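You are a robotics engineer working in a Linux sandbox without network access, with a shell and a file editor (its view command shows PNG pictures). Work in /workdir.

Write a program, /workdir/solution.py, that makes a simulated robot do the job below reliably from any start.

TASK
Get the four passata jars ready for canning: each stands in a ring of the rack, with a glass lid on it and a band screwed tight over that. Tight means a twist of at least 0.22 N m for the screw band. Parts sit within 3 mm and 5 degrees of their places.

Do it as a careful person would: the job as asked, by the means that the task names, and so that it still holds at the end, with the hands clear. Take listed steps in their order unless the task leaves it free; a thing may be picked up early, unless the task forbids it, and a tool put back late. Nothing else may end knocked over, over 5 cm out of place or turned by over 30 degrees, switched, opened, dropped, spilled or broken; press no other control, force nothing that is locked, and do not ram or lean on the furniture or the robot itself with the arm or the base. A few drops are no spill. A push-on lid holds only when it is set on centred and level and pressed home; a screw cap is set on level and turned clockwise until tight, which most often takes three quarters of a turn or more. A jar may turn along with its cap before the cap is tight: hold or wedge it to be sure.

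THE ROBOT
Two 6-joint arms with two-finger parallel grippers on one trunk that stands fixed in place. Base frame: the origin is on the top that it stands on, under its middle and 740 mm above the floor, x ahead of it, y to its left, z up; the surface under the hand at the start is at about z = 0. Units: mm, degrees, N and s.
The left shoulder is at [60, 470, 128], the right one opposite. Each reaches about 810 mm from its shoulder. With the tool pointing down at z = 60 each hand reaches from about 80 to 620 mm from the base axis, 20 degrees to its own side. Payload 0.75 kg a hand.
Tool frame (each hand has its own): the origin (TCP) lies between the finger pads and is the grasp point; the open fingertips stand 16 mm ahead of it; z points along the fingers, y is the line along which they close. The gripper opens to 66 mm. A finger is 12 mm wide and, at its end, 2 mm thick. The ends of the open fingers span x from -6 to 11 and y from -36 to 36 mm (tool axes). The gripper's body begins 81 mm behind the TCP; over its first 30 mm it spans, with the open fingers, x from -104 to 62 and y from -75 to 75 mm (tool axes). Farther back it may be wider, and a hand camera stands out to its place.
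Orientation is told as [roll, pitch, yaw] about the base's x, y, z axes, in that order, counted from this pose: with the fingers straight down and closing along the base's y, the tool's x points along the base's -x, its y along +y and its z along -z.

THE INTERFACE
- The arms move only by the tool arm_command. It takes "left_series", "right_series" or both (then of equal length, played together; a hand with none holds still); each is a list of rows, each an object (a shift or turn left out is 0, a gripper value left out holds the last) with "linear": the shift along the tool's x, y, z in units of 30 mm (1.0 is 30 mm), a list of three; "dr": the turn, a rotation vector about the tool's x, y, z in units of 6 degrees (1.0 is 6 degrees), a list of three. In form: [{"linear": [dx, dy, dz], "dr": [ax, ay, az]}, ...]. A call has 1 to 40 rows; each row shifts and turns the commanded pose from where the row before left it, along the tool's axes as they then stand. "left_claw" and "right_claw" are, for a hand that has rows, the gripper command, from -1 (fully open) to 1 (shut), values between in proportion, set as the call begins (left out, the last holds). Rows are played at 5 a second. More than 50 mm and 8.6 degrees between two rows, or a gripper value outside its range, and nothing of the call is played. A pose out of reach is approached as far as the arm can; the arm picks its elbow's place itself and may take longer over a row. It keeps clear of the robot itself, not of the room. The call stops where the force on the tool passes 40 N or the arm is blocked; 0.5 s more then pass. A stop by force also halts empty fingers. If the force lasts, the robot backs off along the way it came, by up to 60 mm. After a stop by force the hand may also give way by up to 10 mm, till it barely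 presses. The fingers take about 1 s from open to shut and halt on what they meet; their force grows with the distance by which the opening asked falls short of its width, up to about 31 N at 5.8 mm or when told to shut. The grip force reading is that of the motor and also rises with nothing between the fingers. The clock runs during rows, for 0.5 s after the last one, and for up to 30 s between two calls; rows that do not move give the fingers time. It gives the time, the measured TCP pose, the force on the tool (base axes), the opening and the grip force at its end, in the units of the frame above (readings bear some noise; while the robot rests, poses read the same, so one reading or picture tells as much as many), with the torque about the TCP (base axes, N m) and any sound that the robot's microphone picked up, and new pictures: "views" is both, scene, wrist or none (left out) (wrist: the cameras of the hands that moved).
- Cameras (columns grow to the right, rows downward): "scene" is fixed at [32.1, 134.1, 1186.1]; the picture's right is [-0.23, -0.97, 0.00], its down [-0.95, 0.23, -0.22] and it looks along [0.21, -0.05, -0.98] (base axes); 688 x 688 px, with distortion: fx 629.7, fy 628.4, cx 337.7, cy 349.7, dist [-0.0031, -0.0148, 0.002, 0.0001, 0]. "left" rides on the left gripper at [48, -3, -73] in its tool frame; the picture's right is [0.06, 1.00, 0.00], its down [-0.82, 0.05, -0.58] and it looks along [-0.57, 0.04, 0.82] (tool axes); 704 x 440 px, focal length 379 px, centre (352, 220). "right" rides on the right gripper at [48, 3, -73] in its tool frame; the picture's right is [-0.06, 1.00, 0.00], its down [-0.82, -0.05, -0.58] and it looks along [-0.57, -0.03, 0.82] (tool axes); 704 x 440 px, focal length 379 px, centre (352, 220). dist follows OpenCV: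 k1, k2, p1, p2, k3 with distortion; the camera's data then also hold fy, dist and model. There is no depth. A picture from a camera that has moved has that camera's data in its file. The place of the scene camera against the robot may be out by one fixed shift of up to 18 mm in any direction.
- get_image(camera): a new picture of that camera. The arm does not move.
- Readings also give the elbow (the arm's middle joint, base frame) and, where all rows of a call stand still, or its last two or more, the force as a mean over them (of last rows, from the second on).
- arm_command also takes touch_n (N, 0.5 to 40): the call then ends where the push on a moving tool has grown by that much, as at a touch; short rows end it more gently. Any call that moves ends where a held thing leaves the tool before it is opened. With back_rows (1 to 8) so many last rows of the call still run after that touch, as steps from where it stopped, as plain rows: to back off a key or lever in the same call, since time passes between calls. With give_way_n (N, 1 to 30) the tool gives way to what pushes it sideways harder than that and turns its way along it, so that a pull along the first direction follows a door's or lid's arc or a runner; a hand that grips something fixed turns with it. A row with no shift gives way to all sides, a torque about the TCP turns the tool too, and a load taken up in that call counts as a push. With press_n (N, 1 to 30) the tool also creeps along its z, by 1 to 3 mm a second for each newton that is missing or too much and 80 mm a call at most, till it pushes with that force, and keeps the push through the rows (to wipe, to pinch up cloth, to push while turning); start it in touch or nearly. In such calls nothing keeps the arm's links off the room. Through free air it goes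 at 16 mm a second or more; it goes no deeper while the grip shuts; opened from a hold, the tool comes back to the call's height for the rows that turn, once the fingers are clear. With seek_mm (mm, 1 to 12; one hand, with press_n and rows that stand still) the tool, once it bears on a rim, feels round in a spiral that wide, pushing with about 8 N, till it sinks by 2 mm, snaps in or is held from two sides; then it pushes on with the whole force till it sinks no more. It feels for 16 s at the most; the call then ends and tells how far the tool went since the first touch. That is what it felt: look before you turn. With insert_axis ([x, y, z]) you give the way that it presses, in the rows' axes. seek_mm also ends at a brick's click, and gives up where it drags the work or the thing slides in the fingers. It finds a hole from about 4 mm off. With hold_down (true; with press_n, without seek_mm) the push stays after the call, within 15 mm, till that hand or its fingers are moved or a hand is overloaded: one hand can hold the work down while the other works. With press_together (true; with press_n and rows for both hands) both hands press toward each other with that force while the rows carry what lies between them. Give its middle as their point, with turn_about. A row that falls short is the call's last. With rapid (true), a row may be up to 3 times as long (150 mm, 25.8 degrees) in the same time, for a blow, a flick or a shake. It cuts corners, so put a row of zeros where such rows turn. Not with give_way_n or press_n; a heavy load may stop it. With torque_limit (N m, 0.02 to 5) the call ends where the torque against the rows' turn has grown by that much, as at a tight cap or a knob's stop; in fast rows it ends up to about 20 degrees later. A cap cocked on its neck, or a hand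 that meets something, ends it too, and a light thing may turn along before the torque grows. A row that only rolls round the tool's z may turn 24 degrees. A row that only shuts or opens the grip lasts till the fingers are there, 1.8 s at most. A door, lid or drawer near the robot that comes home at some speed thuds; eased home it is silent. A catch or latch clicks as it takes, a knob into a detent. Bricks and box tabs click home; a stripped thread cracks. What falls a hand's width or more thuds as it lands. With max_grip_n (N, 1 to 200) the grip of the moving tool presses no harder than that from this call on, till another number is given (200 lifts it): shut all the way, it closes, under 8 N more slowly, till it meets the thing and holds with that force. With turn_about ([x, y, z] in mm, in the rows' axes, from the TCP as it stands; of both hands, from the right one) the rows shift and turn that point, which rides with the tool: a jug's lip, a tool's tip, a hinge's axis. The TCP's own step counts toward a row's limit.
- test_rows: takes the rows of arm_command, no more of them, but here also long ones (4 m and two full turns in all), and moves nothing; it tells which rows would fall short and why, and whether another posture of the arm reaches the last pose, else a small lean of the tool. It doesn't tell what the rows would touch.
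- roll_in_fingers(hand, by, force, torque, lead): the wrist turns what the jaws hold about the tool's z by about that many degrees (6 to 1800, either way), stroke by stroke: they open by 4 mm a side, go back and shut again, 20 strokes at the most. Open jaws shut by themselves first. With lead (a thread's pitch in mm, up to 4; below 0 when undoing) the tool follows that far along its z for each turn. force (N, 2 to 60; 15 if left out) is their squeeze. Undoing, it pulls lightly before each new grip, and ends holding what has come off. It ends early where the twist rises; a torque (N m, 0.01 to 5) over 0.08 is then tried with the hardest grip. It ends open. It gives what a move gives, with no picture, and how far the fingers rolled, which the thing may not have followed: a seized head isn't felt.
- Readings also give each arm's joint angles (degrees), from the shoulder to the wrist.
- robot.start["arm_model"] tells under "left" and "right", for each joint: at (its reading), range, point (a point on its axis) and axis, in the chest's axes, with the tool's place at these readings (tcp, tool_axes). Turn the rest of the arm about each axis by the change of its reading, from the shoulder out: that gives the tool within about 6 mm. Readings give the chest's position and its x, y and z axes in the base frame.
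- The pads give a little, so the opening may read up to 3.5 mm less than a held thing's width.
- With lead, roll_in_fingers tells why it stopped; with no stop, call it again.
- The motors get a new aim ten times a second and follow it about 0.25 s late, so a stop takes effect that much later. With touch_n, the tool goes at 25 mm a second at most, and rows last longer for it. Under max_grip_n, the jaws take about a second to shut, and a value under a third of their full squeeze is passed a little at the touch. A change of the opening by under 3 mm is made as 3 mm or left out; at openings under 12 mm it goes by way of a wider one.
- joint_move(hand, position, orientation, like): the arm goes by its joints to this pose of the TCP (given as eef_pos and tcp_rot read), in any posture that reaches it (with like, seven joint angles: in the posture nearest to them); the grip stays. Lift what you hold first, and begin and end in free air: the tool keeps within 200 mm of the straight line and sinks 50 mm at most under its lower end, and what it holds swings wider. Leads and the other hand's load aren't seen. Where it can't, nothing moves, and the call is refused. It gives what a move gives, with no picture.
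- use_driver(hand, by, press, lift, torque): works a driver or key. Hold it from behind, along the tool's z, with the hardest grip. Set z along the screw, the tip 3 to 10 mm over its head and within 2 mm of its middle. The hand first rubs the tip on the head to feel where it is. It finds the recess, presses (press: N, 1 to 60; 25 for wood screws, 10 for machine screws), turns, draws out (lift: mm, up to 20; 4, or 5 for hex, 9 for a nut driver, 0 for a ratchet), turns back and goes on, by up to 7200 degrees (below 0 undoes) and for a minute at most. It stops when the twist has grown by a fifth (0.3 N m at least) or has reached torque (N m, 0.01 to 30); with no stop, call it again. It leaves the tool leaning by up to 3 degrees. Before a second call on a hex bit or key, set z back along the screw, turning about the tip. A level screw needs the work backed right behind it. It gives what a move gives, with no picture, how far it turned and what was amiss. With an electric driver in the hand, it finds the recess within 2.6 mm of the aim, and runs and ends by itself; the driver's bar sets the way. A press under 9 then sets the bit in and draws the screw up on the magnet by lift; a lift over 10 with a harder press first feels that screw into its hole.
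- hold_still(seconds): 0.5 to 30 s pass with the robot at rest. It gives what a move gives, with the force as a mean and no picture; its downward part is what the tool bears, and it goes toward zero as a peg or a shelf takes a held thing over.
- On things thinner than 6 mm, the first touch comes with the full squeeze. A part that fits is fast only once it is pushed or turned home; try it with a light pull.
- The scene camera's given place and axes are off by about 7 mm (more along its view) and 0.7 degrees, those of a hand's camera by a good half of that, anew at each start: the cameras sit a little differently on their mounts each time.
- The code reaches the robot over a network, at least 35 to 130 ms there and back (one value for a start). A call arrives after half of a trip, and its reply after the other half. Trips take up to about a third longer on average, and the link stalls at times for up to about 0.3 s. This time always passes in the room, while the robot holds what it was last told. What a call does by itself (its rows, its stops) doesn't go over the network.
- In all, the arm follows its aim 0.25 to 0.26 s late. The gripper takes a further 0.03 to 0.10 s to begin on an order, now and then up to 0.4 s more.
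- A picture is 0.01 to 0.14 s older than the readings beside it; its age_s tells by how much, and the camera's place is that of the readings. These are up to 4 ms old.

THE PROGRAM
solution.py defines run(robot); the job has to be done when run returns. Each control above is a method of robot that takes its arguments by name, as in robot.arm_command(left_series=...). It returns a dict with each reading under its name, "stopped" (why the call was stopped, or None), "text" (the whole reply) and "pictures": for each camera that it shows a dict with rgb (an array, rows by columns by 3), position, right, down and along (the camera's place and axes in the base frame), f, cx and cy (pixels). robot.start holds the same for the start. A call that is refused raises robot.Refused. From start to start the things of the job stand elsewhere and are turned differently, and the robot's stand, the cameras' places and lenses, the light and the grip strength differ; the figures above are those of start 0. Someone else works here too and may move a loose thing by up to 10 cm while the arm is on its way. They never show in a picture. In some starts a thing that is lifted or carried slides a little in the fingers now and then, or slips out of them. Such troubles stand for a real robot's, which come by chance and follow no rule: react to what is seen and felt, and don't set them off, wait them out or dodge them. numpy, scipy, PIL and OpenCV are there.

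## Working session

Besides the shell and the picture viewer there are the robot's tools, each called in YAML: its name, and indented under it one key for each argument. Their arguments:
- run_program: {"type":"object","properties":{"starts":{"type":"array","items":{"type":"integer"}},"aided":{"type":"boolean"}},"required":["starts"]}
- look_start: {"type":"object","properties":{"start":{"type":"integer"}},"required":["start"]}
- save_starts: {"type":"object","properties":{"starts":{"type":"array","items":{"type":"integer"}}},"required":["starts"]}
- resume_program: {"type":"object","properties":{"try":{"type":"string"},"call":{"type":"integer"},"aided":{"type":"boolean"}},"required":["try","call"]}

Start 0 reads:
time: 0.0
left_eef_pos: [418.0, 281.0, 211.5]
left_tcp_rot: [0.5, 1.1, -0.2]
left_contact_force: [-0.3, -0.2, -0.2]
left_ft_torque: [0.0, -0.02, -0.03]
left_finger_gap: 66.0
left_finger_force: 0.0
left_joint angles: [27.8, 9.6, 0.0, 80.8, 0.0, 90.8, 27.6]
left_elbow: [155.8, 419.1, 414.0]
right_eef_pos: [272.9, -91.2, 256.6]
right_tcp_rot: [-1.1, 0.7, 0.4]
right_contact_force: [-0.1, 0.6, 0.1]
right_ft_torque: [0.05, -0.01, 0.03]
right_finger_gap: 66.0
right_finger_force: 0.0
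right_joint angles: [60.6, 17.0, 0.0, 61.6, 0.1, 102.6, 60.2]
right_elbow: [130.9, -344.0, 397.0]
chest position: [0.1, -0.1, 128.0]
chest axes: [[1.0, 0.0, 0.0], [0.0, 1.0, 0.0], [0.0, 0.0, 1.0]]
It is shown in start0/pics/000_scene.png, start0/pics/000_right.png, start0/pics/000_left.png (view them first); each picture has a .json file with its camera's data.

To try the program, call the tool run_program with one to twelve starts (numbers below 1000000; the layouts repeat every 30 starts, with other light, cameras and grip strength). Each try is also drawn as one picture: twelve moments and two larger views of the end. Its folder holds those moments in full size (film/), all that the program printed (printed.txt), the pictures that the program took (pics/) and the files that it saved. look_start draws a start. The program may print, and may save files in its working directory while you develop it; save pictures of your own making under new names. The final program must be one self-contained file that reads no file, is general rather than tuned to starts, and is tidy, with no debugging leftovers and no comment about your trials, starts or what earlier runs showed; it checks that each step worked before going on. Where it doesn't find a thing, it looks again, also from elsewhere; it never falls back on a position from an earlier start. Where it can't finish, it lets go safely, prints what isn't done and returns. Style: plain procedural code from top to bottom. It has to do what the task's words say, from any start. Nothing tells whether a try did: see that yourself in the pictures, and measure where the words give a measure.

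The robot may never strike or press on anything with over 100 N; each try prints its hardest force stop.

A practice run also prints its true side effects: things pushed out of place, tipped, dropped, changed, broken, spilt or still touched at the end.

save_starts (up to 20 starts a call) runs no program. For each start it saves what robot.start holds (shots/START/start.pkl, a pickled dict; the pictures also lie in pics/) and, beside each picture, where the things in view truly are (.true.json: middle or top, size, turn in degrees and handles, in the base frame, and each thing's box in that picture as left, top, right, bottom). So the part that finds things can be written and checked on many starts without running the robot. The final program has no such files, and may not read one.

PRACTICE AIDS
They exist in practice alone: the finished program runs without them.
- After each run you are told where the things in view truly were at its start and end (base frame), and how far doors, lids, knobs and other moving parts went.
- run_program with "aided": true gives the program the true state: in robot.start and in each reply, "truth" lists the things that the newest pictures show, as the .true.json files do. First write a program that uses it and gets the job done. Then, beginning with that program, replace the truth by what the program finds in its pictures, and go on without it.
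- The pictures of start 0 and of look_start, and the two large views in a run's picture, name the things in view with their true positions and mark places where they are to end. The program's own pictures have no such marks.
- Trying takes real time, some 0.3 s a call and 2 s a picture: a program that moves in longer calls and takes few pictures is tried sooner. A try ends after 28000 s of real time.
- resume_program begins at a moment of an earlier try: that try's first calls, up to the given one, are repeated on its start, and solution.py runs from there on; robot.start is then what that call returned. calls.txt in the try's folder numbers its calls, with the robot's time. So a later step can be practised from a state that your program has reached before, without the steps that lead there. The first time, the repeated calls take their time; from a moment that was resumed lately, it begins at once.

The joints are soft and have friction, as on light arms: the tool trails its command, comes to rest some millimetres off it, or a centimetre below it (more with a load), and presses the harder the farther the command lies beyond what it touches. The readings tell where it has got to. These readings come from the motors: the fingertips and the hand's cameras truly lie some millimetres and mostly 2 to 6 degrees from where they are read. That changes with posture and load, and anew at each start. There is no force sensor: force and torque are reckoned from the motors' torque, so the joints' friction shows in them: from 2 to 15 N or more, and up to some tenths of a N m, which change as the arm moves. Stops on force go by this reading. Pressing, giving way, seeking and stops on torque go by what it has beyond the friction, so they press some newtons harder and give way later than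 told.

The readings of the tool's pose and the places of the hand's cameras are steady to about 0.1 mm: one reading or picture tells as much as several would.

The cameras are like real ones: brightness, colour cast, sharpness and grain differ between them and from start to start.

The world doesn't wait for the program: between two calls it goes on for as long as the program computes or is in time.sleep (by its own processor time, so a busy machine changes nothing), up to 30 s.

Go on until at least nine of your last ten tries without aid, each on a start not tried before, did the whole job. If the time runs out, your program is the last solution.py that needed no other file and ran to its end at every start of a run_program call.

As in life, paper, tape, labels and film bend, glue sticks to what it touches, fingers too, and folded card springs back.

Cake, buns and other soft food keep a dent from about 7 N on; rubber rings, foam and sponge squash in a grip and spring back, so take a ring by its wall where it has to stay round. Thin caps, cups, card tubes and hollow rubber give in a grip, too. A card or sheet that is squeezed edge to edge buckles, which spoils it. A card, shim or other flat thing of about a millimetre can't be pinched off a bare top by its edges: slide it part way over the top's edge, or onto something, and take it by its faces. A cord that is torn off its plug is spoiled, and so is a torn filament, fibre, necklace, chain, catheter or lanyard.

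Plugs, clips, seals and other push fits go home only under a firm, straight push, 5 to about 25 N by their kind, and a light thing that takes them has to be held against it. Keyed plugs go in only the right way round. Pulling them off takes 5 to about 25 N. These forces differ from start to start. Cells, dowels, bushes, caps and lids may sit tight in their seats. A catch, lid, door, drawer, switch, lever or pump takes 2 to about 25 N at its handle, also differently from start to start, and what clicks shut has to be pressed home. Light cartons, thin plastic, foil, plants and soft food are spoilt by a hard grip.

```bash
cd /workdir; ls -laR . | head -50; cat start0/pics/*.json; nproc; free -g; python3 -c "import cv2, scipy, numpy; print(cv2.__version__, scipy.__version__, numpy.__version__)"; pip list 2>/dev/null
```

```text
.:
total 16
drwxr-xr-x  4 agent agent 4096 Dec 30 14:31 .
drwxr-xr-x 22 root  root  4096 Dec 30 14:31 ..
drwxr-xr-x  2 agent agent 4096 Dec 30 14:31 pics
drwxr-xr-x  3 agent agent 4096 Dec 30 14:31 start0

./pics:
total 8
drwxr-xr-x 2 agent agent 4096 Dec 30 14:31 .
drwxr-xr-x 4 agent agent 4096 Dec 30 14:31 ..

./start0:
total 12
drwxr-xr-x 3 agent agent 4096 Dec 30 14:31 .
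drwxr-xr-x 4 agent agent 4096 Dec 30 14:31 ..
drwxr-xr-x 2 agent agent 4096 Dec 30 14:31 pics

./start0/pics:
total 1632
drwxr-xr-x 2 agent agent   4096 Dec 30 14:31 .
drwxr-xr-x 3 agent agent   4096 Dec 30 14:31 ..
-rw-r--r-- 1 agent agent    195 Jan  1  1970 000_left.json
-rw-r--r-- 1 agent agent 490225 Jan  1  1970 000_left.png
-rw-r--r-- 1 agent agent    196 Jan  1  1970 000_right.json
-rw-r--r-- 1 agent agent 493492 Jan  1  1970 000_right.png
-rw-r--r-- 1 agent agent    274 Jan  1  1970 000_scene.json
-rw-r--r-- 1 agent agent 663446 Jan  1  1970 000_scene.png
{"position": [372.2, 277.1, 285.7], "right": [-0.0579, 0.9982, 0.0109], "down": [0.8276, 0.0419, 0.5598], "along": [0.5583, 0.0414, -0.8286], "f": 379.3, "cx": 352.0, "cy": 220.0, "age_s": 0.012}{"position": [225.0, -87.6, 330.1], "right": [0.0505, 0.9986, -0.019], "down": [0.8237, -0.0309, 0.5662], "along": [0.5648, -0.0443, -0.8241], "f": 379.3, "cx": 352.0, "cy": 220.0, "age_s": 0.034}{"position": [32.1, 134.1, 1186.1], "right": [-0.2341, -0.9722, 0.0], "down": [-0.9487, 0.2284, -0.2187], "along": [0.2126, -0.0512, -0.9758], "f": 629.7, "cx": 337.7, "cy": 349.7, "fy": 628.4, "dist": [-0.0031, -0.0148, 0.002, 0.0001, 0], "model": "radial", "age_s": 0.047}2
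               total        used        free      shared  buff/cache   available
Mem:               3           0           3           0           0           3
Swap:              0           0           0
4.12.0 1.16.1 2.3.5
```

View /workdir/start0/pics/000_scene.png

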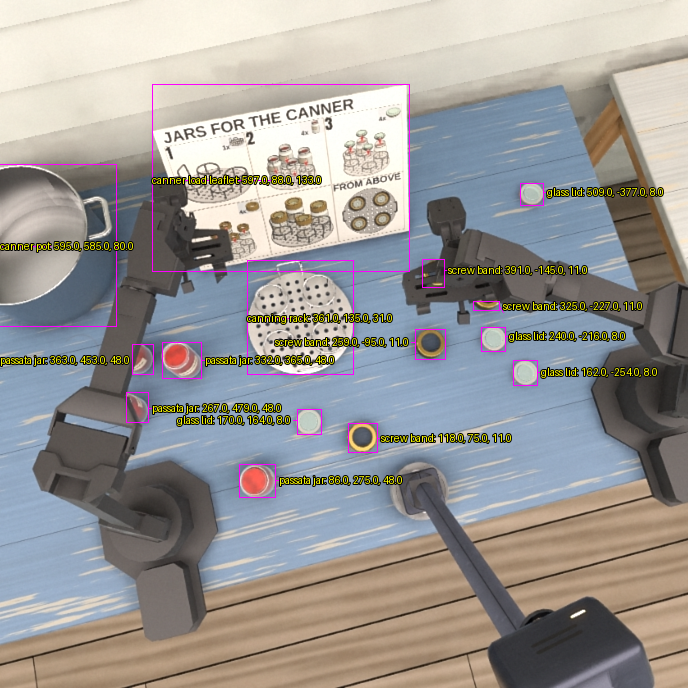

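View /workdir/start0/pics/000_right.png

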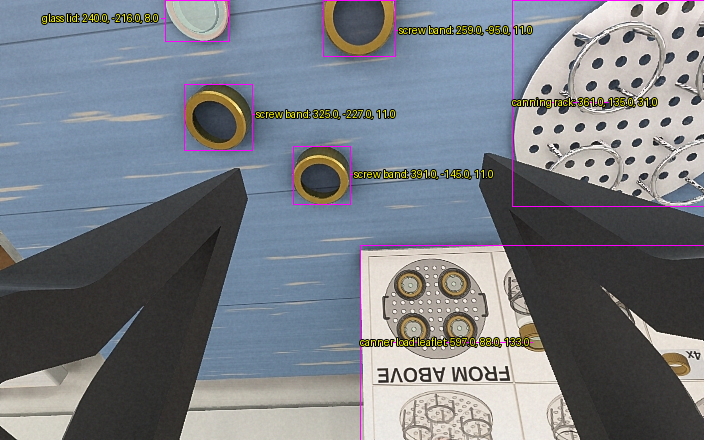

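View /workdir/start0/pics/000_left.png

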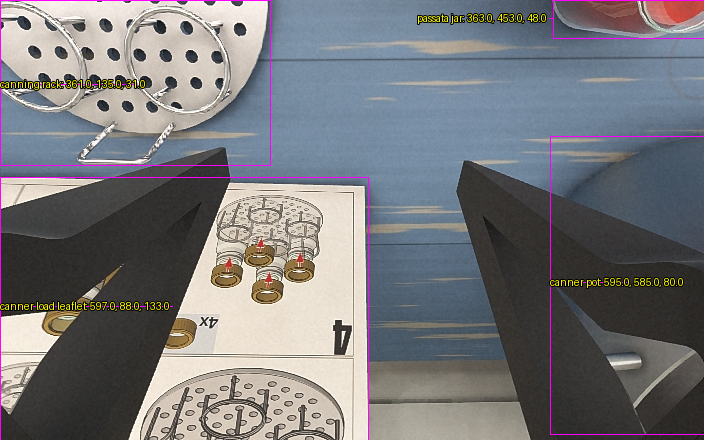

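save_starts:
  starts: [0,1,2,3,4,5,6,7,8,9,10,11,12,13,14,15,16,17,18,19]

```text
shots/0: start.pkl, pics/000_scene.true.json, pics/000_right.true.json, pics/000_left.true.json
shots/1: start.pkl, pics/000_scene.true.json, pics/000_right.true.json, pics/000_left.true.json
shots/2: start.pkl, pics/000_scene.true.json, pics/000_right.true.json, pics/000_left.true.json
shots/3: start.pkl, pics/000_scene.true.json, pics/000_right.true.json, pics/000_left.true.json
shots/4: start.pkl, pics/000_scene.true.json, pics/000_right.true.json, pics/000_left.true.json
shots/5: start.pkl, pics/000_scene.true.json, pics/000_right.true.json, pics/000_left.true.json
shots/6: start.pkl, pics/000_scene.true.json, pics/000_right.true.json, pics/000_left.true.json
shots/7: start.pkl, pics/000_scene.true.json, pics/000_right.true.json, pics/000_left.true.json
shots/8: start.pkl, pics/000_scene.true.json, pics/000_right.true.json, pics/000_left.true.json
shots/9: start.pkl, pics/000_scene.true.json, pics/000_right.true.json, pics/000_left.true.json
shots/10: start.pkl, pics/000_scene.true.json, pics/000_right.true.json, pics/000_left.true.json
shots/11: start.pkl, pics/000_scene.true.json, pics/000_right.true.json, pics/000_left.true.json
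shots/12: start.pkl, pics/000_scene.true.json, pics/000_right.true.json, pics/000_left.true.json
shots/13: start.pkl, pics/000_scene.true.json, pics/000_right.true.json, pics/000_left.true.json
shots/14: start.pkl, pics/000_scene.true.json, pics/000_right.true.json, pics/000_left.true.json
shots/15: start.pkl, pics/000_scene.true.json, pics/000_right.true.json, pics/000_left.true.json
shots/16: start.pkl, pics/000_scene.true.json, pics/000_right.true.json, pics/000_left.true.json
shots/17: start.pkl, pics/000_scene.true.json, pics/000_right.true.json, pics/000_left.true.json
shots/18: start.pkl, pics/000_scene.true.json, pics/000_right.true.json, pics/000_left.true.json
shots/19: start.pkl, pics/000_scene.true.json, pics/000_right.true.json, pics/000_left.true.json
```

```bash
cd /workdir; ls -R shots/0; cat shots/0/pics/000_scene.true.json; echo; python3 -c "
import pickle,numpy as np
d=pickle.load(open('shots/0/start.pkl','rb'))
for k,v in d.items():
    if k=='pictures':
        for c,p in v.items(): print(c,{a:(b if a!='rgb' else b.shape) for a,b in p.items()})
    else: print(k,':',v)
"
```

```text
shots/0:
pics
start.pkl

shots/0/pics:
000_left.json
000_left.png
000_left.true.json
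000_right.json
000_right.png
000_right.true.json
000_scene.json
000_scene.png
000_scene.true.json
{"time_s": 0.0, "things": [{"name": "canning rack", "centre": [361.0, 135.0, 31.0], "size": [212.0, 204.0, 63.0], "yaw": 178.0, "tilt": 0, "foot_top_z": [0.0, 63.0], "box": [247, 260, 353, 374]}, {"name": "passata jar", "centre": [86.0, 275.0, 48.0], "size": [56.0, 56.0, 95.0], "yaw": 53.0, "tilt": 0, "foot_top_z": [0.0, 95.0], "box": [239, 464, 275, 497]}, {"name": "glass lid", "centre": [170.0, 164.0, 8.0], "size": [46.0, 46.0, 16.0], "yaw": 170.0, "tilt": 0, "foot_top_z": [0.0, 16.0], "box": [297, 409, 321, 434]}, {"name": "passata jar", "centre": [267.0, 479.0, 48.0], "size": [56.0, 56.0, 95.0], "yaw": 45.0, "tilt": 0, "foot_top_z": [0.0, 95.0], "box": [126, 392, 148, 422]}, {"name": "glass lid", "centre": [240.0, -216.0, 8.0], "size": [46.0, 46.0, 16.0], "yaw": -88.0, "tilt": 0, "foot_top_z": [0.0, 16.0], "box": [481, 327, 505, 351]}, {"name": "passata jar", "centre": [332.0, 365.0, 48.0], "size": [56.0, 56.0, 95.0], "yaw": -52.0, "tilt": 0, "foot_top_z": [0.0, 95.0], "box": [162, 342, 201, 378]}, {"name": "glass lid", "centre": [509.0, -377.0, 8.0], "size": [46.0, 46.0, 16.0], "yaw": 156.0, "tilt": 0, "foot_top_z": [0.0, 16.0], "box": [520, 183, 543, 205]}, {"name": "passata jar", "centre": [363.0, 453.0, 48.0], "size": [56.0, 56.0, 95.0], "yaw": -83.0, "tilt": 0, "foot_top_z": [0.0, 95.0], "box": [132, 344, 153, 374]}, {"name": "glass lid", "centre": [162.0, -254.0, 8.0], "size": [46.0, 46.0, 16.0], "yaw": 100.0, "tilt": 0, "foot_top_z": [0.0, 16.0], "box": [513, 360, 537, 385]}, {"name": "screw band", "centre": [118.0, 75.0, 11.0], "size": [53.0, 53.0, 21.0], "yaw": -16.0, "tilt": 0, "foot_top_z": [0.0, 21.0], "box": [348, 423, 377, 452]}, {"name": "screw band", "centre":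 [391.0, -145.0, 11.0], "size": [53.0, 53.0, 21.0], "yaw": -100.0, "tilt": 0, "foot_top_z": [0.0, 21.0], "box": [422, 259, 444, 287]}, {"name": "screw band", "centre": [259.0, -95.0, 11.0], "size": [53.0, 53.0, 21.0], "yaw": 44.0, "tilt": 0, "foot_top_z": [0.0, 21.0], "box": [415, 329, 445, 359]}, {"name": "screw band", "centre": [325.0, -227.0, 11.0], "size": [53.0, 53.0, 21.0], "yaw": -65.0, "tilt": 0, "foot_top_z": [0.0, 21.0], "box": [473, 301, 499, 310]}, {"name": "canner load leaflet", "centre": [597.0, 88.0, 133.0], "size": [420.0, 193.0, 265.0], "yaw": -92.0, "tilt": 0, "foot_top_z": [0.0, 265.0], "box": [152, 84, 409, 271]}, {"name": "canner pot", "centre": [595.0, 585.0, 80.0], "size": [340.0, 260.0, 160.0], "yaw": -90.0, "tilt": 0, "foot_top_z": [0.0, 160.0], "handles": [[595.0, 423.0, 148.0], [595.0, 747.0, 148.0]], "box": [-16, 164, 116, 326]}]}
stopped : None
text : time: 0.0
left_eef_pos: [418.0, 281.0, 211.5]
left_tcp_rot: [0.5, 1.1, -0.2]
left_contact_force: [-0.3, -0.2, -0.2]
left_ft_torque: [0.0, -0.02, -0.03]
left_finger_gap: 66.0
left_finger_force: 0.0
left_joint angles: [27.8, 9.6, 0.0, 80.8, 0.0, 90.8, 27.6]
left_elbow: [155.8, 419.1, 414.0]
right_eef_pos: [272.9, -91.2, 256.6]
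right_tcp_rot: [-1.1, 0.7, 0.4]
right_contact_force: [-0.1, 0.6, 0.1]
right_ft_torque: [0.05, -0.01, 0.03]
right_finger_gap: 66.0
right_finger_force: 0.0
right_joint angles: [60.6, 17.0, 0.0, 61.6, 0.1, 102.6, 60.2]
right_elbow: [130.9, -344.0, 397.0]
chest position: [0.1, -0.1, 128.0]
chest axes: [[1.0, 0.0, 0.0], [0.0, 1.0, 0.0], [0.0, 0.0, 1.0]]
time : 0.0
left_eef_pos : [418.0, 281.0, 211.5]
left_tcp_rot : [0.5, 1.1, -0.2]
left_contact_force : [-0.3, -0.2, -0.2]
left_ft_torque : [0.0, -0.02, -0.03]
left_finger_gap : 66.0
left_finger_force : 0.0
left_joint angles : [27.8, 9.6, 0.0, 80.8, 0.0, 90.8, 27.6]
left_elbow : [155.8, 419.1, 414.0]
right_eef_pos : [272.9, -91.2, 256.6]
right_tcp_rot : [-1.1, 0.7, 0.4]
right_contact_force : [-0.1, 0.6, 0.1]
right_ft_torque : [0.05, -0.01, 0.03]
right_finger_gap : 66.0
right_finger_force : 0.0
right_joint angles : [60.6, 17.0, 0.0, 61.6, 0.1, 102.6, 60.2]
right_elbow : [130.9, -344.0, 397.0]
chest position : [0.1, -0.1, 128.0]
chest axes : [[1.0, 0.0, 0.0], [0.0, 1.0, 0.0], [0.0, 0.0, 1.0]]
scene {'position': array([  32.1,  134.1, 1186.1]), 'right': array([-0.2341, -0.9722,  0.    ]), 'down': array([-0.9487,  0.2284, -0.2187]), 'along': array([ 0.2126, -0.0512, -0.9758]), 'f': 629.7, 'cx': 337.7, 'cy': 349.7, 'fy': 628.4, 'dist': array([-0.0031, -0.0148,  0.002 ,  0.0001,  0.    ]), 'model': 'radial', 'age_s': 0.047, 'rgb': (688, 688, 3)}
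right {'position': array([225. , -87.6, 330.1]), 'right': array([ 0.0505,  0.9986, -0.019 ]), 'down': array([ 0.8237, -0.0309,  0.5662]), 'along': array([ 0.5648, -0.0443, -0.8241]), 'f': 379.3, 'cx': 352.0, 'cy': 220.0, 'age_s': 0.034, 'rgb': (440, 704, 3)}
left {'position': array([372.2, 277.1, 285.7]), 'right': array([-0.0579,  0.9982,  0.0109]), 'down': array([0.8276, 0.0419, 0.5598]), 'along': array([ 0.5583,  0.0414, -0.8286]), 'f': 379.3, 'cx': 352.0, 'cy': 220.0, 'age_s': 0.012, 'rgb': (440, 704, 3)}
arm_model : {'left': {'at': [27.84, 9.65, 0.0, 80.84, 0.04, 90.76, 27.62], 'range': [[-175.0, 175.0], [-104.0, 70.0], [0.0, 0.0], [2.0, 178.0], [-175.0, 175.0], [-105.0, 126.0], [-175.0, 175.0]], 'point': [[60.0, 470.0, -48.0], [60.0, 470.0, 0.0], [60.0, 470.0, 0.0], [156.4, 419.1, 285.8], [333.2, 325.7, 284.1], [421.6, 279.0, 283.2], [419.6, 280.0, 178.5]], 'axis': [[0.0, 0.0, -1.0], [0.467, 0.8842, 0.0], [0.0, 0.0, 0.0], [0.467, 0.8842, 0.0], [-0.8842, 0.467, 0.0085], [0.467, 0.8843, -0.0007], [0.0196, -0.0096, 0.9998]], 'slides': [False, False, False, False, False, False, False], 'tcp': [417.8, 280.9, 83.5], 'tool_axes': [[-0.9998, 0.0029, 0.0188], [0.0031, 1.0, 0.0095], [-0.0188, 0.0096, -0.9998]]}, 'right': {'at': [60.63, 17.03, 0.0, 61.65, 0.1, 102.6, 60.15], 'range': [[-175.0, 175.0], [-104.0, 70.0], [0.0, 0.0], [2.0, 178.0], [-175.0, 175.0], [-105.0, 126.0], [-175.0, 175.0]], 'point': [[60.0, -470.0, -48.0], [60.0, -470.0, 0.0], [60.0, -470.0, 0.0], [131.0, -343.8, 269.4], [227.2, -172.9, 308.7], [275.3, -87.4, 328.3], [274.0, -89.4, 223.6]], 'axis': [[0.0, 0.0, 1.0], [-0.8715, 0.4904, 0.0], [0.0, 0.0, 0.0], [-0.8715, 0.4904, 0.0], [0.4809, 0.8545, 0.1963], [-0.8716, 0.4901, 0.0016], [-0.0124, -0.0187, -0.9997]], 'slides': [False, False, False, False, False,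 False, False], 'tcp': [272.9, -91.2, 128.6], 'tool_axes': [[-0.9999, -0.0078, 0.0117], [-0.0081, 0.9998, -0.0186], [-0.0116, -0.0187, -0.9998]]}}
```

save_starts:
  starts: [20,21,22,23,24,25,26,27,28,29]

```text
shots/20: start.pkl, pics/000_scene.true.json, pics/000_right.true.json, pics/000_left.true.json
shots/21: start.pkl, pics/000_scene.true.json, pics/000_right.true.json, pics/000_left.true.json
shots/22: start.pkl, pics/000_scene.true.json, pics/000_right.true.json, pics/000_left.true.json
shots/23: start.pkl, pics/000_scene.true.json, pics/000_right.true.json, pics/000_left.true.json
shots/24: start.pkl, pics/000_scene.true.json, pics/000_right.true.json, pics/000_left.true.json
shots/25: start.pkl, pics/000_scene.true.json, pics/000_right.true.json, pics/000_left.true.json
shots/26: start.pkl, pics/000_scene.true.json, pics/000_right.true.json, pics/000_left.true.json
shots/27: start.pkl, pics/000_scene.true.json, pics/000_right.true.json, pics/000_left.true.json
shots/28: start.pkl, pics/000_scene.true.json, pics/000_right.true.json, pics/000_left.true.json
shots/29: start.pkl, pics/000_scene.true.json, pics/000_right.true.json, pics/000_left.true.json
```

```bash
cd /workdir; mkdir -p dev view; cat > dev/mont.py <<'E'
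import sys,cv2,numpy as np
def mont(files,out,cols=3,scale=1.0,labels=None):
    ims=[cv2.imread(f) if isinstance(f,str) else f for f in files]
    ims=[cv2.resize(i,None,fx=scale,fy=scale,interpolation=cv2.INTER_AREA if scale<1 else cv2.INTER_CUBIC) for i in ims]
    h=max(i.shape[0] for i in ims); w=max(i.shape[1] for i in ims)
    rows=(len(ims)+cols-1)//cols
    M=np.zeros((rows*h,cols*w,3),np.uint8)
    for k,i in enumerate(ims):
        i=i.copy()
        lab=labels[k] if labels else (files[k][-32:] if isinstance(files[k],str) else str(k))
        cv2.putText(i,str(lab),(4,14),0,0.45,(0,0,0),3);cv2.putText(i,str(lab),(4,14),0,0.45,(0,255,255),1)
        M[k//cols*h:k//cols*h+i.shape[0],k%cols*w:k%cols*w+i.shape[1]]=i
    cv2.imwrite(out,M)
if __name__=='__main__':
    mont(sys.argv[4:],sys.argv[1],int(sys.argv[2]),float(sys.argv[3]))
E
python3 dev/mont.py view/a.png 3 1 shots/{0,1,2,3,4,5}/pics/000_scene.png
python3 dev/mont.py view/b.png 4 0.75 shots/{6,7,8,9,10,11,12,13,14,15,16,17}/pics/000_scene.png
python3 dev/mont.py view/c.png 4 0.75 shots/{18,19,20,21,22,23,24,25,26,27,28,29}/pics/000_scene.png
python3 - <<'E'
import json,pickle
for s in range(30):
    t=json.load(open(f'shots/{s}/pics/000_scene.true.json'))['things']
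    d=pickle.load(open(f'shots/{s}/start.pkl','rb'))
    print(s,'L',d['left_eef_pos'],'R',d['right_eef_pos'],'cam',d['pictures']['scene']['position'],d['pictures']['scene']['f'],d['arm_model']['left']['point'][1],d['chest position'])
    by={}
    for x in t: by.setdefault(x['name'],[]).append(x)
    for n,v in by.items(): print('   ',n,v[0]['size'],[(int(x['centre'][0]),int(x['centre'][1])) for x in v], v[0]['yaw'] if len(v)==1 else '')
E
```

```text
0 L [418.0, 281.0, 211.5] R [272.9, -91.2, 256.6] cam [  32.1  134.1 1186.1] 629.7 [60.0, 470.0, 0.0] [0.1, -0.1, 128.0]
    canning rack [212.0, 204.0, 63.0] [(361, 135)] 178.0
    passata jar [56.0, 56.0, 95.0] [(86, 275), (267, 479), (332, 365), (363, 453)] 
    glass lid [46.0, 46.0, 16.0] [(170, 164), (240, -216), (509, -377), (162, -254)] 
    screw band [53.0, 53.0, 21.0] [(118, 75), (391, -145), (259, -95), (325, -227)] 
    canner load leaflet [420.0, 193.0, 265.0] [(597, 88)] -92.0
    canner pot [340.0, 260.0, 160.0] [(595, 585)] -90.0
1 L [374.3, 185.3, 209.8] R [336.3, -103.0, 249.8] cam [ -681.9 -1501.5  1441.3] 937.8 [60.0, 470.0, 0.0] [-0.1, -0.0, 127.9]
    canning rack [212.0, 204.0, 63.0] [(332, 124)] -96.0
    passata jar [56.0, 56.0, 95.0] [(203, 347), (312, 438), (430, 296), (359, 533)] 
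    glass lid [46.0, 46.0, 16.0] [(144, 127), (423, -401), (477, -212)] 
    screw band [53.0, 53.0, 21.0] [(325, -71), (375, -254), (98, -273), (147, -175)] 
    canner load leaflet [420.0, 193.0, 265.0] [(598, 98)] -86.0
2 L [287.5, 5.3, 208.0] R [297.8, -293.8, 285.2] cam [ -99.7 -428.4 1139.5] 576.7 [60.0, 470.0, 0.0] [-0.1, 0.1, 128.1]
    canning rack [212.0, 204.0, 63.0] [(353, -89)] -78.0
    passata jar [56.0, 56.0, 95.0] [(331, 114), (212, 276), (315, 238), (111, 44)] 
    glass lid [46.0, 46.0, 16.0] [(274, -479), (514, -587), (448, -423), (171, -85)] 
    screw band [53.0, 53.0, 21.0] [(65, -120), (349, -607), (241, -303), (346, -279)] 
    canner load leaflet [420.0, 193.0, 265.0] [(615, -37)] -93.0
3 L [340.5, 90.2, 208.5] R [376.3, -178.5, 209.9] cam [-165.3  391.2 1437.2] 864.7 [60.0, 470.0, 0.0] [0.0, 0.2, 128.0]
    canning rack [212.0, 204.0, 63.0] [(369, 139)] -92.0
    passata jar [56.0, 56.0, 95.0] [(252, 522), (156, 221), (376, 386), (380, 568)] 
    glass lid [46.0, 46.0, 16.0] [(409, -96), (155, 97), (184, -290), (66, -96)] 
    screw band [53.0, 53.0, 21.0] [(326, -56), (297, -195), (227, -78), (563, -246)] 
    canner load leaflet [420.0, 193.0, 265.0] [(593, 90)] -88.0
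4 L [338.7, 97.7, 209.4] R [350.9, -226.3, 248.9] cam [-433.6  844.  1408.8] 937.8 [60.0, 470.0, 0.0] [0.1, 0.1, 128.0]
    canning rack [212.0, 204.0, 63.0] [(302, 39)] -88.0
    passata jar [56.0, 56.0, 95.0] [(140, 165), (335, 334), (403, 219), (203, 329)] 
    glass lid [46.0, 46.0, 16.0] [(138, -328), (114, -143), (206, -228), (465, -312)] 
    screw band [53.0, 53.0, 21.0] [(245, -138), (382, -166), (323, -256), (395, -409)] 
    canner load leaflet [420.0, 193.0, 265.0] [(608, 36)] -95.0
5 L [287.1, 4.6, 208.7] R [383.2, -430.8, 302.1] cam [ -84.7 -116.3 1103.8] 571.8 [60.0, 470.0, 0.0] [-0.0, -0.0, 128.2]
    canning rack [212.0, 204.0, 63.0] [(320, -65)] -90.0
    passata jar [56.0, 56.0, 95.0] [(171, 120), (203, 323), (334, 112), (399, 217)] 
    glass lid [46.0, 46.0, 16.0] [(530, -365), (379, -259), (21, -166), (204, -360)] 
    screw band [53.0, 53.0, 21.0] [(154, -217), (287, -353), (287, -561), (400, -416)] 
    canner load leaflet [420.0, 193.0, 265.0] [(542, -46)] -88.0
6 L [286.2, 16.7, 208.0] R [315.0, -275.7, 318.6] cam [ -31.1  -66.8 1055.3] 550.0 [60.0, 470.0, 0.0] [0.1, -0.2, 128.0]
    canning rack [212.0, 204.0, 63.0] [(355, 12)] -79.0
    passata jar [56.0, 56.0, 95.0] [(197, 187), (333, 348), (399, 242), (227, 323)] 
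    glass lid [46.0, 46.0, 16.0] [(452, -265), (185, -73), (458, -450), (276, -519)] 
    screw band [53.0, 53.0, 21.0] [(271, -193), (229, -352), (116, -157), (342, -355)] 
    canner load leaflet [420.0, 193.0, 265.0] [(600, 22)] -93.0
7 L [331.3, 121.1, 209.7] R [336.6, -246.9, 211.6] cam [ -92.   -92.5 1050.1] 611.8 [60.0, 470.0, 0.0] [0.2, 0.2, 127.9]
    canning rack [212.0, 204.0, 63.0] [(295, 73)] -97.0
    passata jar [56.0, 56.0, 95.0] [(96, 288), (192, 244), (228, 434), (291, 277)] 
    glass lid [46.0, 46.0, 16.0] [(386, -281), (280, -317), (347, -373), (112, -39)] 
    screw band [53.0, 53.0, 21.0] [(336, -183), (268, -436), (124, -186), (373, -100)] 
    canner load leaflet [420.0, 193.0, 265.0] [(596, -30)] -93.0
8 L [340.1, 93.8, 210.2] R [351.8, -224.0, 212.3] cam [-381.1 1007.1  820.7] 937.8 [60.0, 470.0, 0.0] [0.1, -0.0, 127.9]
    canning rack [212.0, 204.0, 63.0] [(332, 29)] -83.0
    passata jar [56.0, 56.0, 95.0] [(431, 280), (210, 339), (329, 231), (312, 489)] 
    glass lid [46.0, 46.0, 16.0] [(262, -407), (155, 105), (453, -165), (289, -134)] 
    screw band [53.0, 53.0, 21.0] [(284, -319), (488, -387), (207, -231), (556, -178)] 
    canner load leaflet [420.0, 193.0, 265.0] [(604, 133)] -92.0
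9 L [394.6, 471.3, 201.8] R [281.3, -426.8, 341.4] cam [  15.4 -142.  1138.9] 616.5 [60.0, 470.0, 0.0] [0.0, 0.1, 128.1]
    canning rack [212.0, 204.0, 63.0] [(208, -76)] 80.0
    passata jar [56.0, 56.0, 95.0] [(141, 136), (267, 242), (298, 114), (431, 132)] 
    glass lid [46.0, 46.0, 16.0] [(403, -98), (347, -499), (175, -254), (523, -452)] 
    screw band [53.0, 53.0, 21.0] [(420, -298), (172, -569), (269, -350), (90, -337)] 
    canner pot [340.0, 260.0, 160.0] [(595, 385)] -90.0
10 L [346.9, 59.3, 208.4] R [283.8, -211.1, 297.4] cam [ -36.4  240.3 1351.6] 937.8 [60.0, 470.0, 0.0] [-0.1, -0.1, 128.1]
    canning rack [212.0, 204.0, 63.0] [(345, 39)] -92.0
    passata jar [56.0, 56.0, 95.0] [(98, 149), (403, 216), (374, 308)] 
    glass lid [46.0, 46.0, 16.0] [(162, -111), (173, -268), (449, -148), (351, -292)] 
    screw band [53.0, 53.0, 21.0] [(453, -239), (345, -455), (279, -146), (156, -355)] 
    canner load leaflet [420.0, 193.0, 265.0] [(616, 50)] -93.0
11 L [347.7, 53.1, 208.8] R [364.2, -203.2, 210.4] cam [-327.6  180.  1408.7] 937.8 [60.0, 470.0, 0.0] [-0.0, 0.0, 128.4]
    canning rack [212.0, 204.0, 63.0] [(335, 141)] -83.0
    glass lid [46.0, 46.0, 16.0] [(304, -97), (266, -18), (429, -59), (291, -182)] 
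    passata jar [56.0, 56.0, 95.0] [(88, 112), (97, 248), (227, 467)] 
    screw band [53.0, 53.0, 21.0] [(489, -315), (125, -160), (435, -182), (316, -346)] 
    canner load leaflet [420.0, 193.0, 265.0] [(586, 176)] -93.0
12 L [350.3, 38.3, 209.0] R [369.4, -322.6, 212.8] cam [-117.2  -29.  1121. ] 519.5 [60.0, 470.0, 0.0] [0.1, 0.1, 128.0]
    canning rack [212.0, 204.0, 63.0] [(258, 79)] 178.0
    passata jar [56.0, 56.0, 95.0] [(409, 250), (66, 241), (274, 278), (376, 475)] 
    glass lid [46.0, 46.0, 16.0] [(281, -157), (220, -366), (233, -509), (365, -420)] 
    screw band [53.0, 53.0, 21.0] [(427, -196), (142, -90), (422, -311), (128, -205)] 
    canner load leaflet [420.0, 193.0, 265.0] [(616, -31)] -87.0
13 L [291.8, 200.2, 305.6] R [282.6, -54.9, 265.6] cam [-131.4  303.9 1510.4] 937.8 [60.0, 470.0, 0.0] [0.1, -0.2, 127.9]
    canning rack [212.0, 204.0, 63.0] [(369, 155)] 84.0
    passata jar [56.0, 56.0, 95.0] [(247, 435), (294, 322), (429, 335), (391, 570)] 
    glass lid [46.0, 46.0, 16.0] [(171, -60), (200, -151), (363, -45), (285, -146)] 
    screw band [53.0, 53.0, 21.0] [(158, 175), (546, -343), (248, -277), (528, -211)] 
    canner load leaflet [420.0, 193.0, 265.0] [(607, 131)] -87.0
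14 L [362.0, 269.6, 260.7] R [283.9, -41.4, 210.1] cam [-159.6   19.8 1490.3] 769.9 [60.0, 470.0, 0.0] [0.0, 0.0, 128.1]
    canning rack [212.0, 204.0, 63.0] [(326, 168)] 10.0
    passata jar [56.0, 56.0, 95.0] [(202, 353), (294, 372), (410, 346), (392, 569)] 
    glass lid [46.0, 46.0, 16.0] [(154, 33), (282, -81), (12, -183), (317, -368)] 
    screw band [53.0, 53.0, 21.0] [(397, -33), (270, -170), (399, -295), (438, -200)] 
    canner load leaflet [420.0, 193.0, 265.0] [(588, 77)] -83.0
    canner pot [340.0, 260.0, 160.0] [(595, 585)] -90.0
15 L [349.4, 44.8, 209.2] R [305.9, -177.8, 241.9] cam [  29.7  164.9 1044.9] 682.0 [60.0, 470.0, 0.0] [-0.0, -0.0, 128.0]
    canning rack [212.0, 204.0, 63.0] [(214, 23)] -6.0
    passata jar [56.0, 56.0, 95.0] [(-14, 327), (249, 261), (89, 284), (376, 220)] 
    glass lid [46.0, 46.0, 16.0] [(54, 189), (387, -205), (407, -70), (137, -289)] 
    screw band [53.0, 53.0, 21.0] [(286, -204), (397, 126), (382, 37), (260, -380)] 
    canner load leaflet [420.0, 193.0, 265.0] [(561, 43)] -89.0
16 L [334.0, 113.7, 210.4] R [282.5, -213.2, 313.6] cam [  36.2   74.4 1051.3] 704.4 [60.0, 470.0, 0.0] [0.1, 0.0, 128.0]
    canning rack [212.0, 204.0, 63.0] [(341, 22)] -179.0
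    passata jar [56.0, 56.0, 95.0] [(143, 189), (354, 229), (238, 202), (348, 379)] 
    glass lid [46.0, 46.0, 16.0] [(154, -132), (152, 33), (264, -223), (166, -356)] 
    screw band [53.0, 53.0, 21.0] [(358, -154), (366, -417), (502, -300), (408, -258)] 
    canner load leaflet [420.0, 193.0, 265.0] [(602, -22)] -93.0
    canner pot [340.0, 260.0, 160.0] [(595, 435)] -90.0
17 L [395.3, 468.7, 229.3] R [374.7, -388.7, 236.4] cam [ -76.2  -79.7 1118.6] 590.1 [60.0, 470.0, 0.0] [0.0, -0.1, 128.1]
    canning rack [212.0, 204.0, 63.0] [(323, -15)] -3.0
    passata jar [56.0, 56.0, 95.0] [(251, 186), (152, 301), (334, 184), (314, 376)] 
    glass lid [46.0, 46.0, 16.0] [(459, -185), (337, -282), (250, -441), (90, -104)] 
    screw band [53.0, 53.0, 21.0] [(534, -320), (379, -196), (259, -194), (456, -459)] 
    canner pot [340.0, 260.0, 160.0] [(595, 435)] -90.0
18 L [340.7, 91.0, 241.6] R [339.9, -307.7, 278.7] cam [  58.5 -144.6 1125.5] 646.9 [60.0, 470.0, 0.0] [-0.0, -0.2, 128.0]
    canning rack [212.0, 204.0, 63.0] [(364, 23)] -98.0
    passata jar [56.0, 56.0, 95.0] [(313, 427), (219, 395), (335, 204), (195, 252)] 
    glass lid [46.0, 46.0, 16.0] [(24, -297), (333, -302), (105, -244), (485, -266)] 
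    screw band [53.0, 53.0, 21.0] [(147, -108), (364, -149), (476, -373), (319, -458)] 
    canner load leaflet [420.0, 193.0, 265.0] [(613, 13)] -91.0
19 L [333.7, 114.9, 210.8] R [332.7, -114.8, 210.8] cam [  18.9  -88.5 1133.8] 618.1 [60.0, 470.0, 0.0] [-0.0, -0.2, 128.1]
    canning rack [212.0, 204.0, 63.0] [(388, 79)] 90.0
    passata jar [56.0, 56.0, 95.0] [(222, 132), (272, 361), (128, 172), (392, 431)] 
    glass lid [46.0, 46.0, 16.0] [(202, 270), (320, -104), (142, 63), (177, -397)] 
    screw band [53.0, 53.0, 21.0] [(498, -213), (263, -406), (80, -149), (552, -366)] 
    canner load leaflet [420.0, 193.0, 265.0] [(617, 94)] -91.0
20 L [313.5, 163.4, 282.7] R [364.1, -203.4, 211.6] cam [-518.3  837.2  807.9] 803.9 [60.0, 470.0, 0.0] [-0.0, 0.1, 127.9]
    canning rack [212.0, 204.0, 63.0] [(224, 114)] 86.0
    passata jar [56.0, 56.0, 95.0] [(103, 327), (426, 255), (443, 91), (255, 387)] 
    glass lid [46.0, 46.0, 16.0] [(295, -130), (278, -326), (456, -101)] 
    screw band [53.0, 53.0, 21.0] [(275, -48), (557, -186), (306, -237), (420, -7)] 
    canner load leaflet [420.0, 193.0, 265.0] [(611, 132)] -88.0
21 L [282.1, 61.6, 265.7] R [325.8, -262.2, 279.1] cam [ -44.8   61.5 1039.5] 596.4 [60.0, 470.0, 0.0] [0.1, -0.1, 128.0]
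    canning rack [212.0, 204.0, 63.0] [(336, 34)] -100.0
    passata jar [56.0, 56.0, 95.0] [(66, 198), (189, 282), (131, -6), (334, 250)] 
    glass lid [46.0, 46.0, 16.0] [(49, -163), (441, -441), (294, -417), (318, -141)] 
    screw band [53.0, 53.0, 21.0] [(500, -281), (221, -226), (349, -246), (418, -136)] 
    canner load leaflet [420.0, 193.0, 265.0] [(597, 47)] -94.0
22 L [396.2, 468.5, 267.1] R [300.1, -346.8, 273.8] cam [-173.2   31.  1115.4] 571.6 [60.0, 470.0, 0.0] [0.0, 0.1, 128.0]
    canning rack [212.0, 204.0, 63.0] [(352, -47)] -83.0
    passata jar [56.0, 56.0, 95.0] [(293, 128), (177, 320), (89, 145), (394, 168)] 
    glass lid [46.0, 46.0, 16.0] [(301, -378), (380, -315), (504, -486), (48, -289)] 
    screw band [53.0, 53.0, 21.0] [(392, -469), (430, -239), (306, -268), (231, -494)] 
    canner pot [340.0, 260.0, 160.0] [(595, 385)] -90.0
23 L [333.6, 115.3, 238.6] R [316.2, -156.2, 209.9] cam [ -87.5  151.8 1129.2] 664.7 [60.0, 470.0, 0.0] [-0.0, -0.0, 128.1]
    canning rack [212.0, 204.0, 63.0] [(279, 149)] -99.0
    passata jar [56.0, 56.0, 95.0] [(320, 533), (209, 327), (413, 326), (358, 424)] 
    glass lid [46.0, 46.0, 16.0] [(433, -68), (464, -290), (69, -120), (81, -242)] 
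    screw band [53.0, 53.0, 21.0] [(408, -145), (264, -252), (282, -137), (292, -361)] 
    canner load leaflet [420.0, 193.0, 265.0] [(592, 121)] -87.0
24 L [365.9, 202.0, 211.2] R [333.8, -109.9, 210.6] cam [ -44.7    2.9 1087.6] 765.3 [60.0, 470.0, 0.0] [0.0, -0.2, 127.8]
    canning rack [212.0, 204.0, 63.0] [(349, 59)] 174.0
    passata jar [56.0, 56.0, 95.0] [(156, 135), (238, 254), (383, 338), (265, 546)] 
    glass lid [46.0, 46.0, 16.0] [(253, -121), (419, -275), (139, 51), (218, -245)] 
    screw band [53.0, 53.0, 21.0] [(136, -86), (187, -371), (341, -231), (420, -167)] 
    canner load leaflet [420.0, 193.0, 265.0] [(605, 144)] -95.0
25 L [337.2, 103.3, 210.3] R [333.5, -251.9, 281.0] cam [-401.3 -741.  1087.4] 756.0 [60.0, 470.0, 0.0] [0.0, -0.0, 127.9]
    canning rack [212.0, 204.0, 63.0] [(321, 32)] -178.0
    passata jar [56.0, 56.0, 95.0] [(448, 203), (89, 302), (408, 408), (344, 274)] 
    glass lid [46.0, 46.0, 16.0] [(79, -90), (169, -90), (257, -186), (306, -329)] 
    screw band [53.0, 53.0, 21.0] [(558, -258), (92, -226), (320, -493), (393, -207)] 
    canner load leaflet [420.0, 193.0, 265.0] [(599, 35)] -90.0
26 L [350.9, 31.0, 209.4] R [273.3, -224.5, 299.6] cam [ -11.2  101.5 1098.8] 596.1 [60.0, 470.0, 0.0] [-0.0, -0.1, 127.9]
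    canning rack [212.0, 204.0, 63.0] [(361, 71)] 89.0
    passata jar [56.0, 56.0, 95.0] [(348, 418), (348, 246), (199, 159), (399, 335)] 
    glass lid [46.0, 46.0, 16.0] [(281, -355), (263, -438), (294, -210)] 
    screw band [53.0, 53.0, 21.0] [(415, -175), (152, -102), (292, -115), (457, -283)] 
    canner load leaflet [420.0, 193.0, 265.0] [(601, 31)] -94.0
27 L [287.0, 8.6, 209.4] R [329.3, -340.9, 237.1] cam [ -47.1  -76.7 1014.8] 660.9 [60.0, 470.0, 0.0] [0.1, -0.0, 128.0]
    canning rack [212.0, 204.0, 63.0] [(333, 84)] -90.0
    passata jar [56.0, 56.0, 95.0] [(284, 282), (154, 107), (28, 121), (190, 299)] 
    glass lid [46.0, 46.0, 16.0] [(172, -180), (120, -33), (238, -387), (418, -104)] 
    screw band [53.0, 53.0, 21.0] [(286, -111), (337, -405), (325, -289), (174, -268)] 
    canner load leaflet [420.0, 193.0, 265.0] [(613, 57)] -93.0
28 L [351.5, 225.9, 211.6] R [340.4, -85.6, 209.6] cam [ -25.4  175.6 1146.7] 607.5 [60.0, 470.0, 0.0] [-0.1, -0.1, 127.9]
    canning rack [212.0, 204.0, 63.0] [(367, 148)] 177.0
    passata jar [56.0, 56.0, 95.0] [(293, 401), (52, 279), (425, 327), (393, 522)] 
    glass lid [46.0, 46.0, 16.0] [(21, -170), (332, -406), (144, -85), (424, -58)] 
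    screw band [53.0, 53.0, 21.0] [(329, -34), (205, -260), (139, 33), (570, -281)] 
    canner load leaflet [420.0, 193.0, 265.0] [(601, 117)] -87.0
29 L [305.6, 178.7, 287.2] R [283.8, -47.2, 245.7] cam [  19.2  183.  1157.4] 603.8 [60.0, 470.0, 0.0] [0.0, 0.1, 127.9]
    canning rack [212.0, 204.0, 63.0] [(284, 120)] -90.0
    passata jar [56.0, 56.0, 95.0] [(108, 196), (377, 568), (404, 316), (249, 313)] 
    glass lid [46.0, 46.0, 16.0] [(223, -48), (448, -79), (483, -240), (53, -325)] 
    screw band [53.0, 53.0, 21.0] [(25, -171), (287, -155), (223, -280), (127, -37)] 
    canner load leaflet [420.0, 193.0, 265.0] [(609, 59)] -92.0
```

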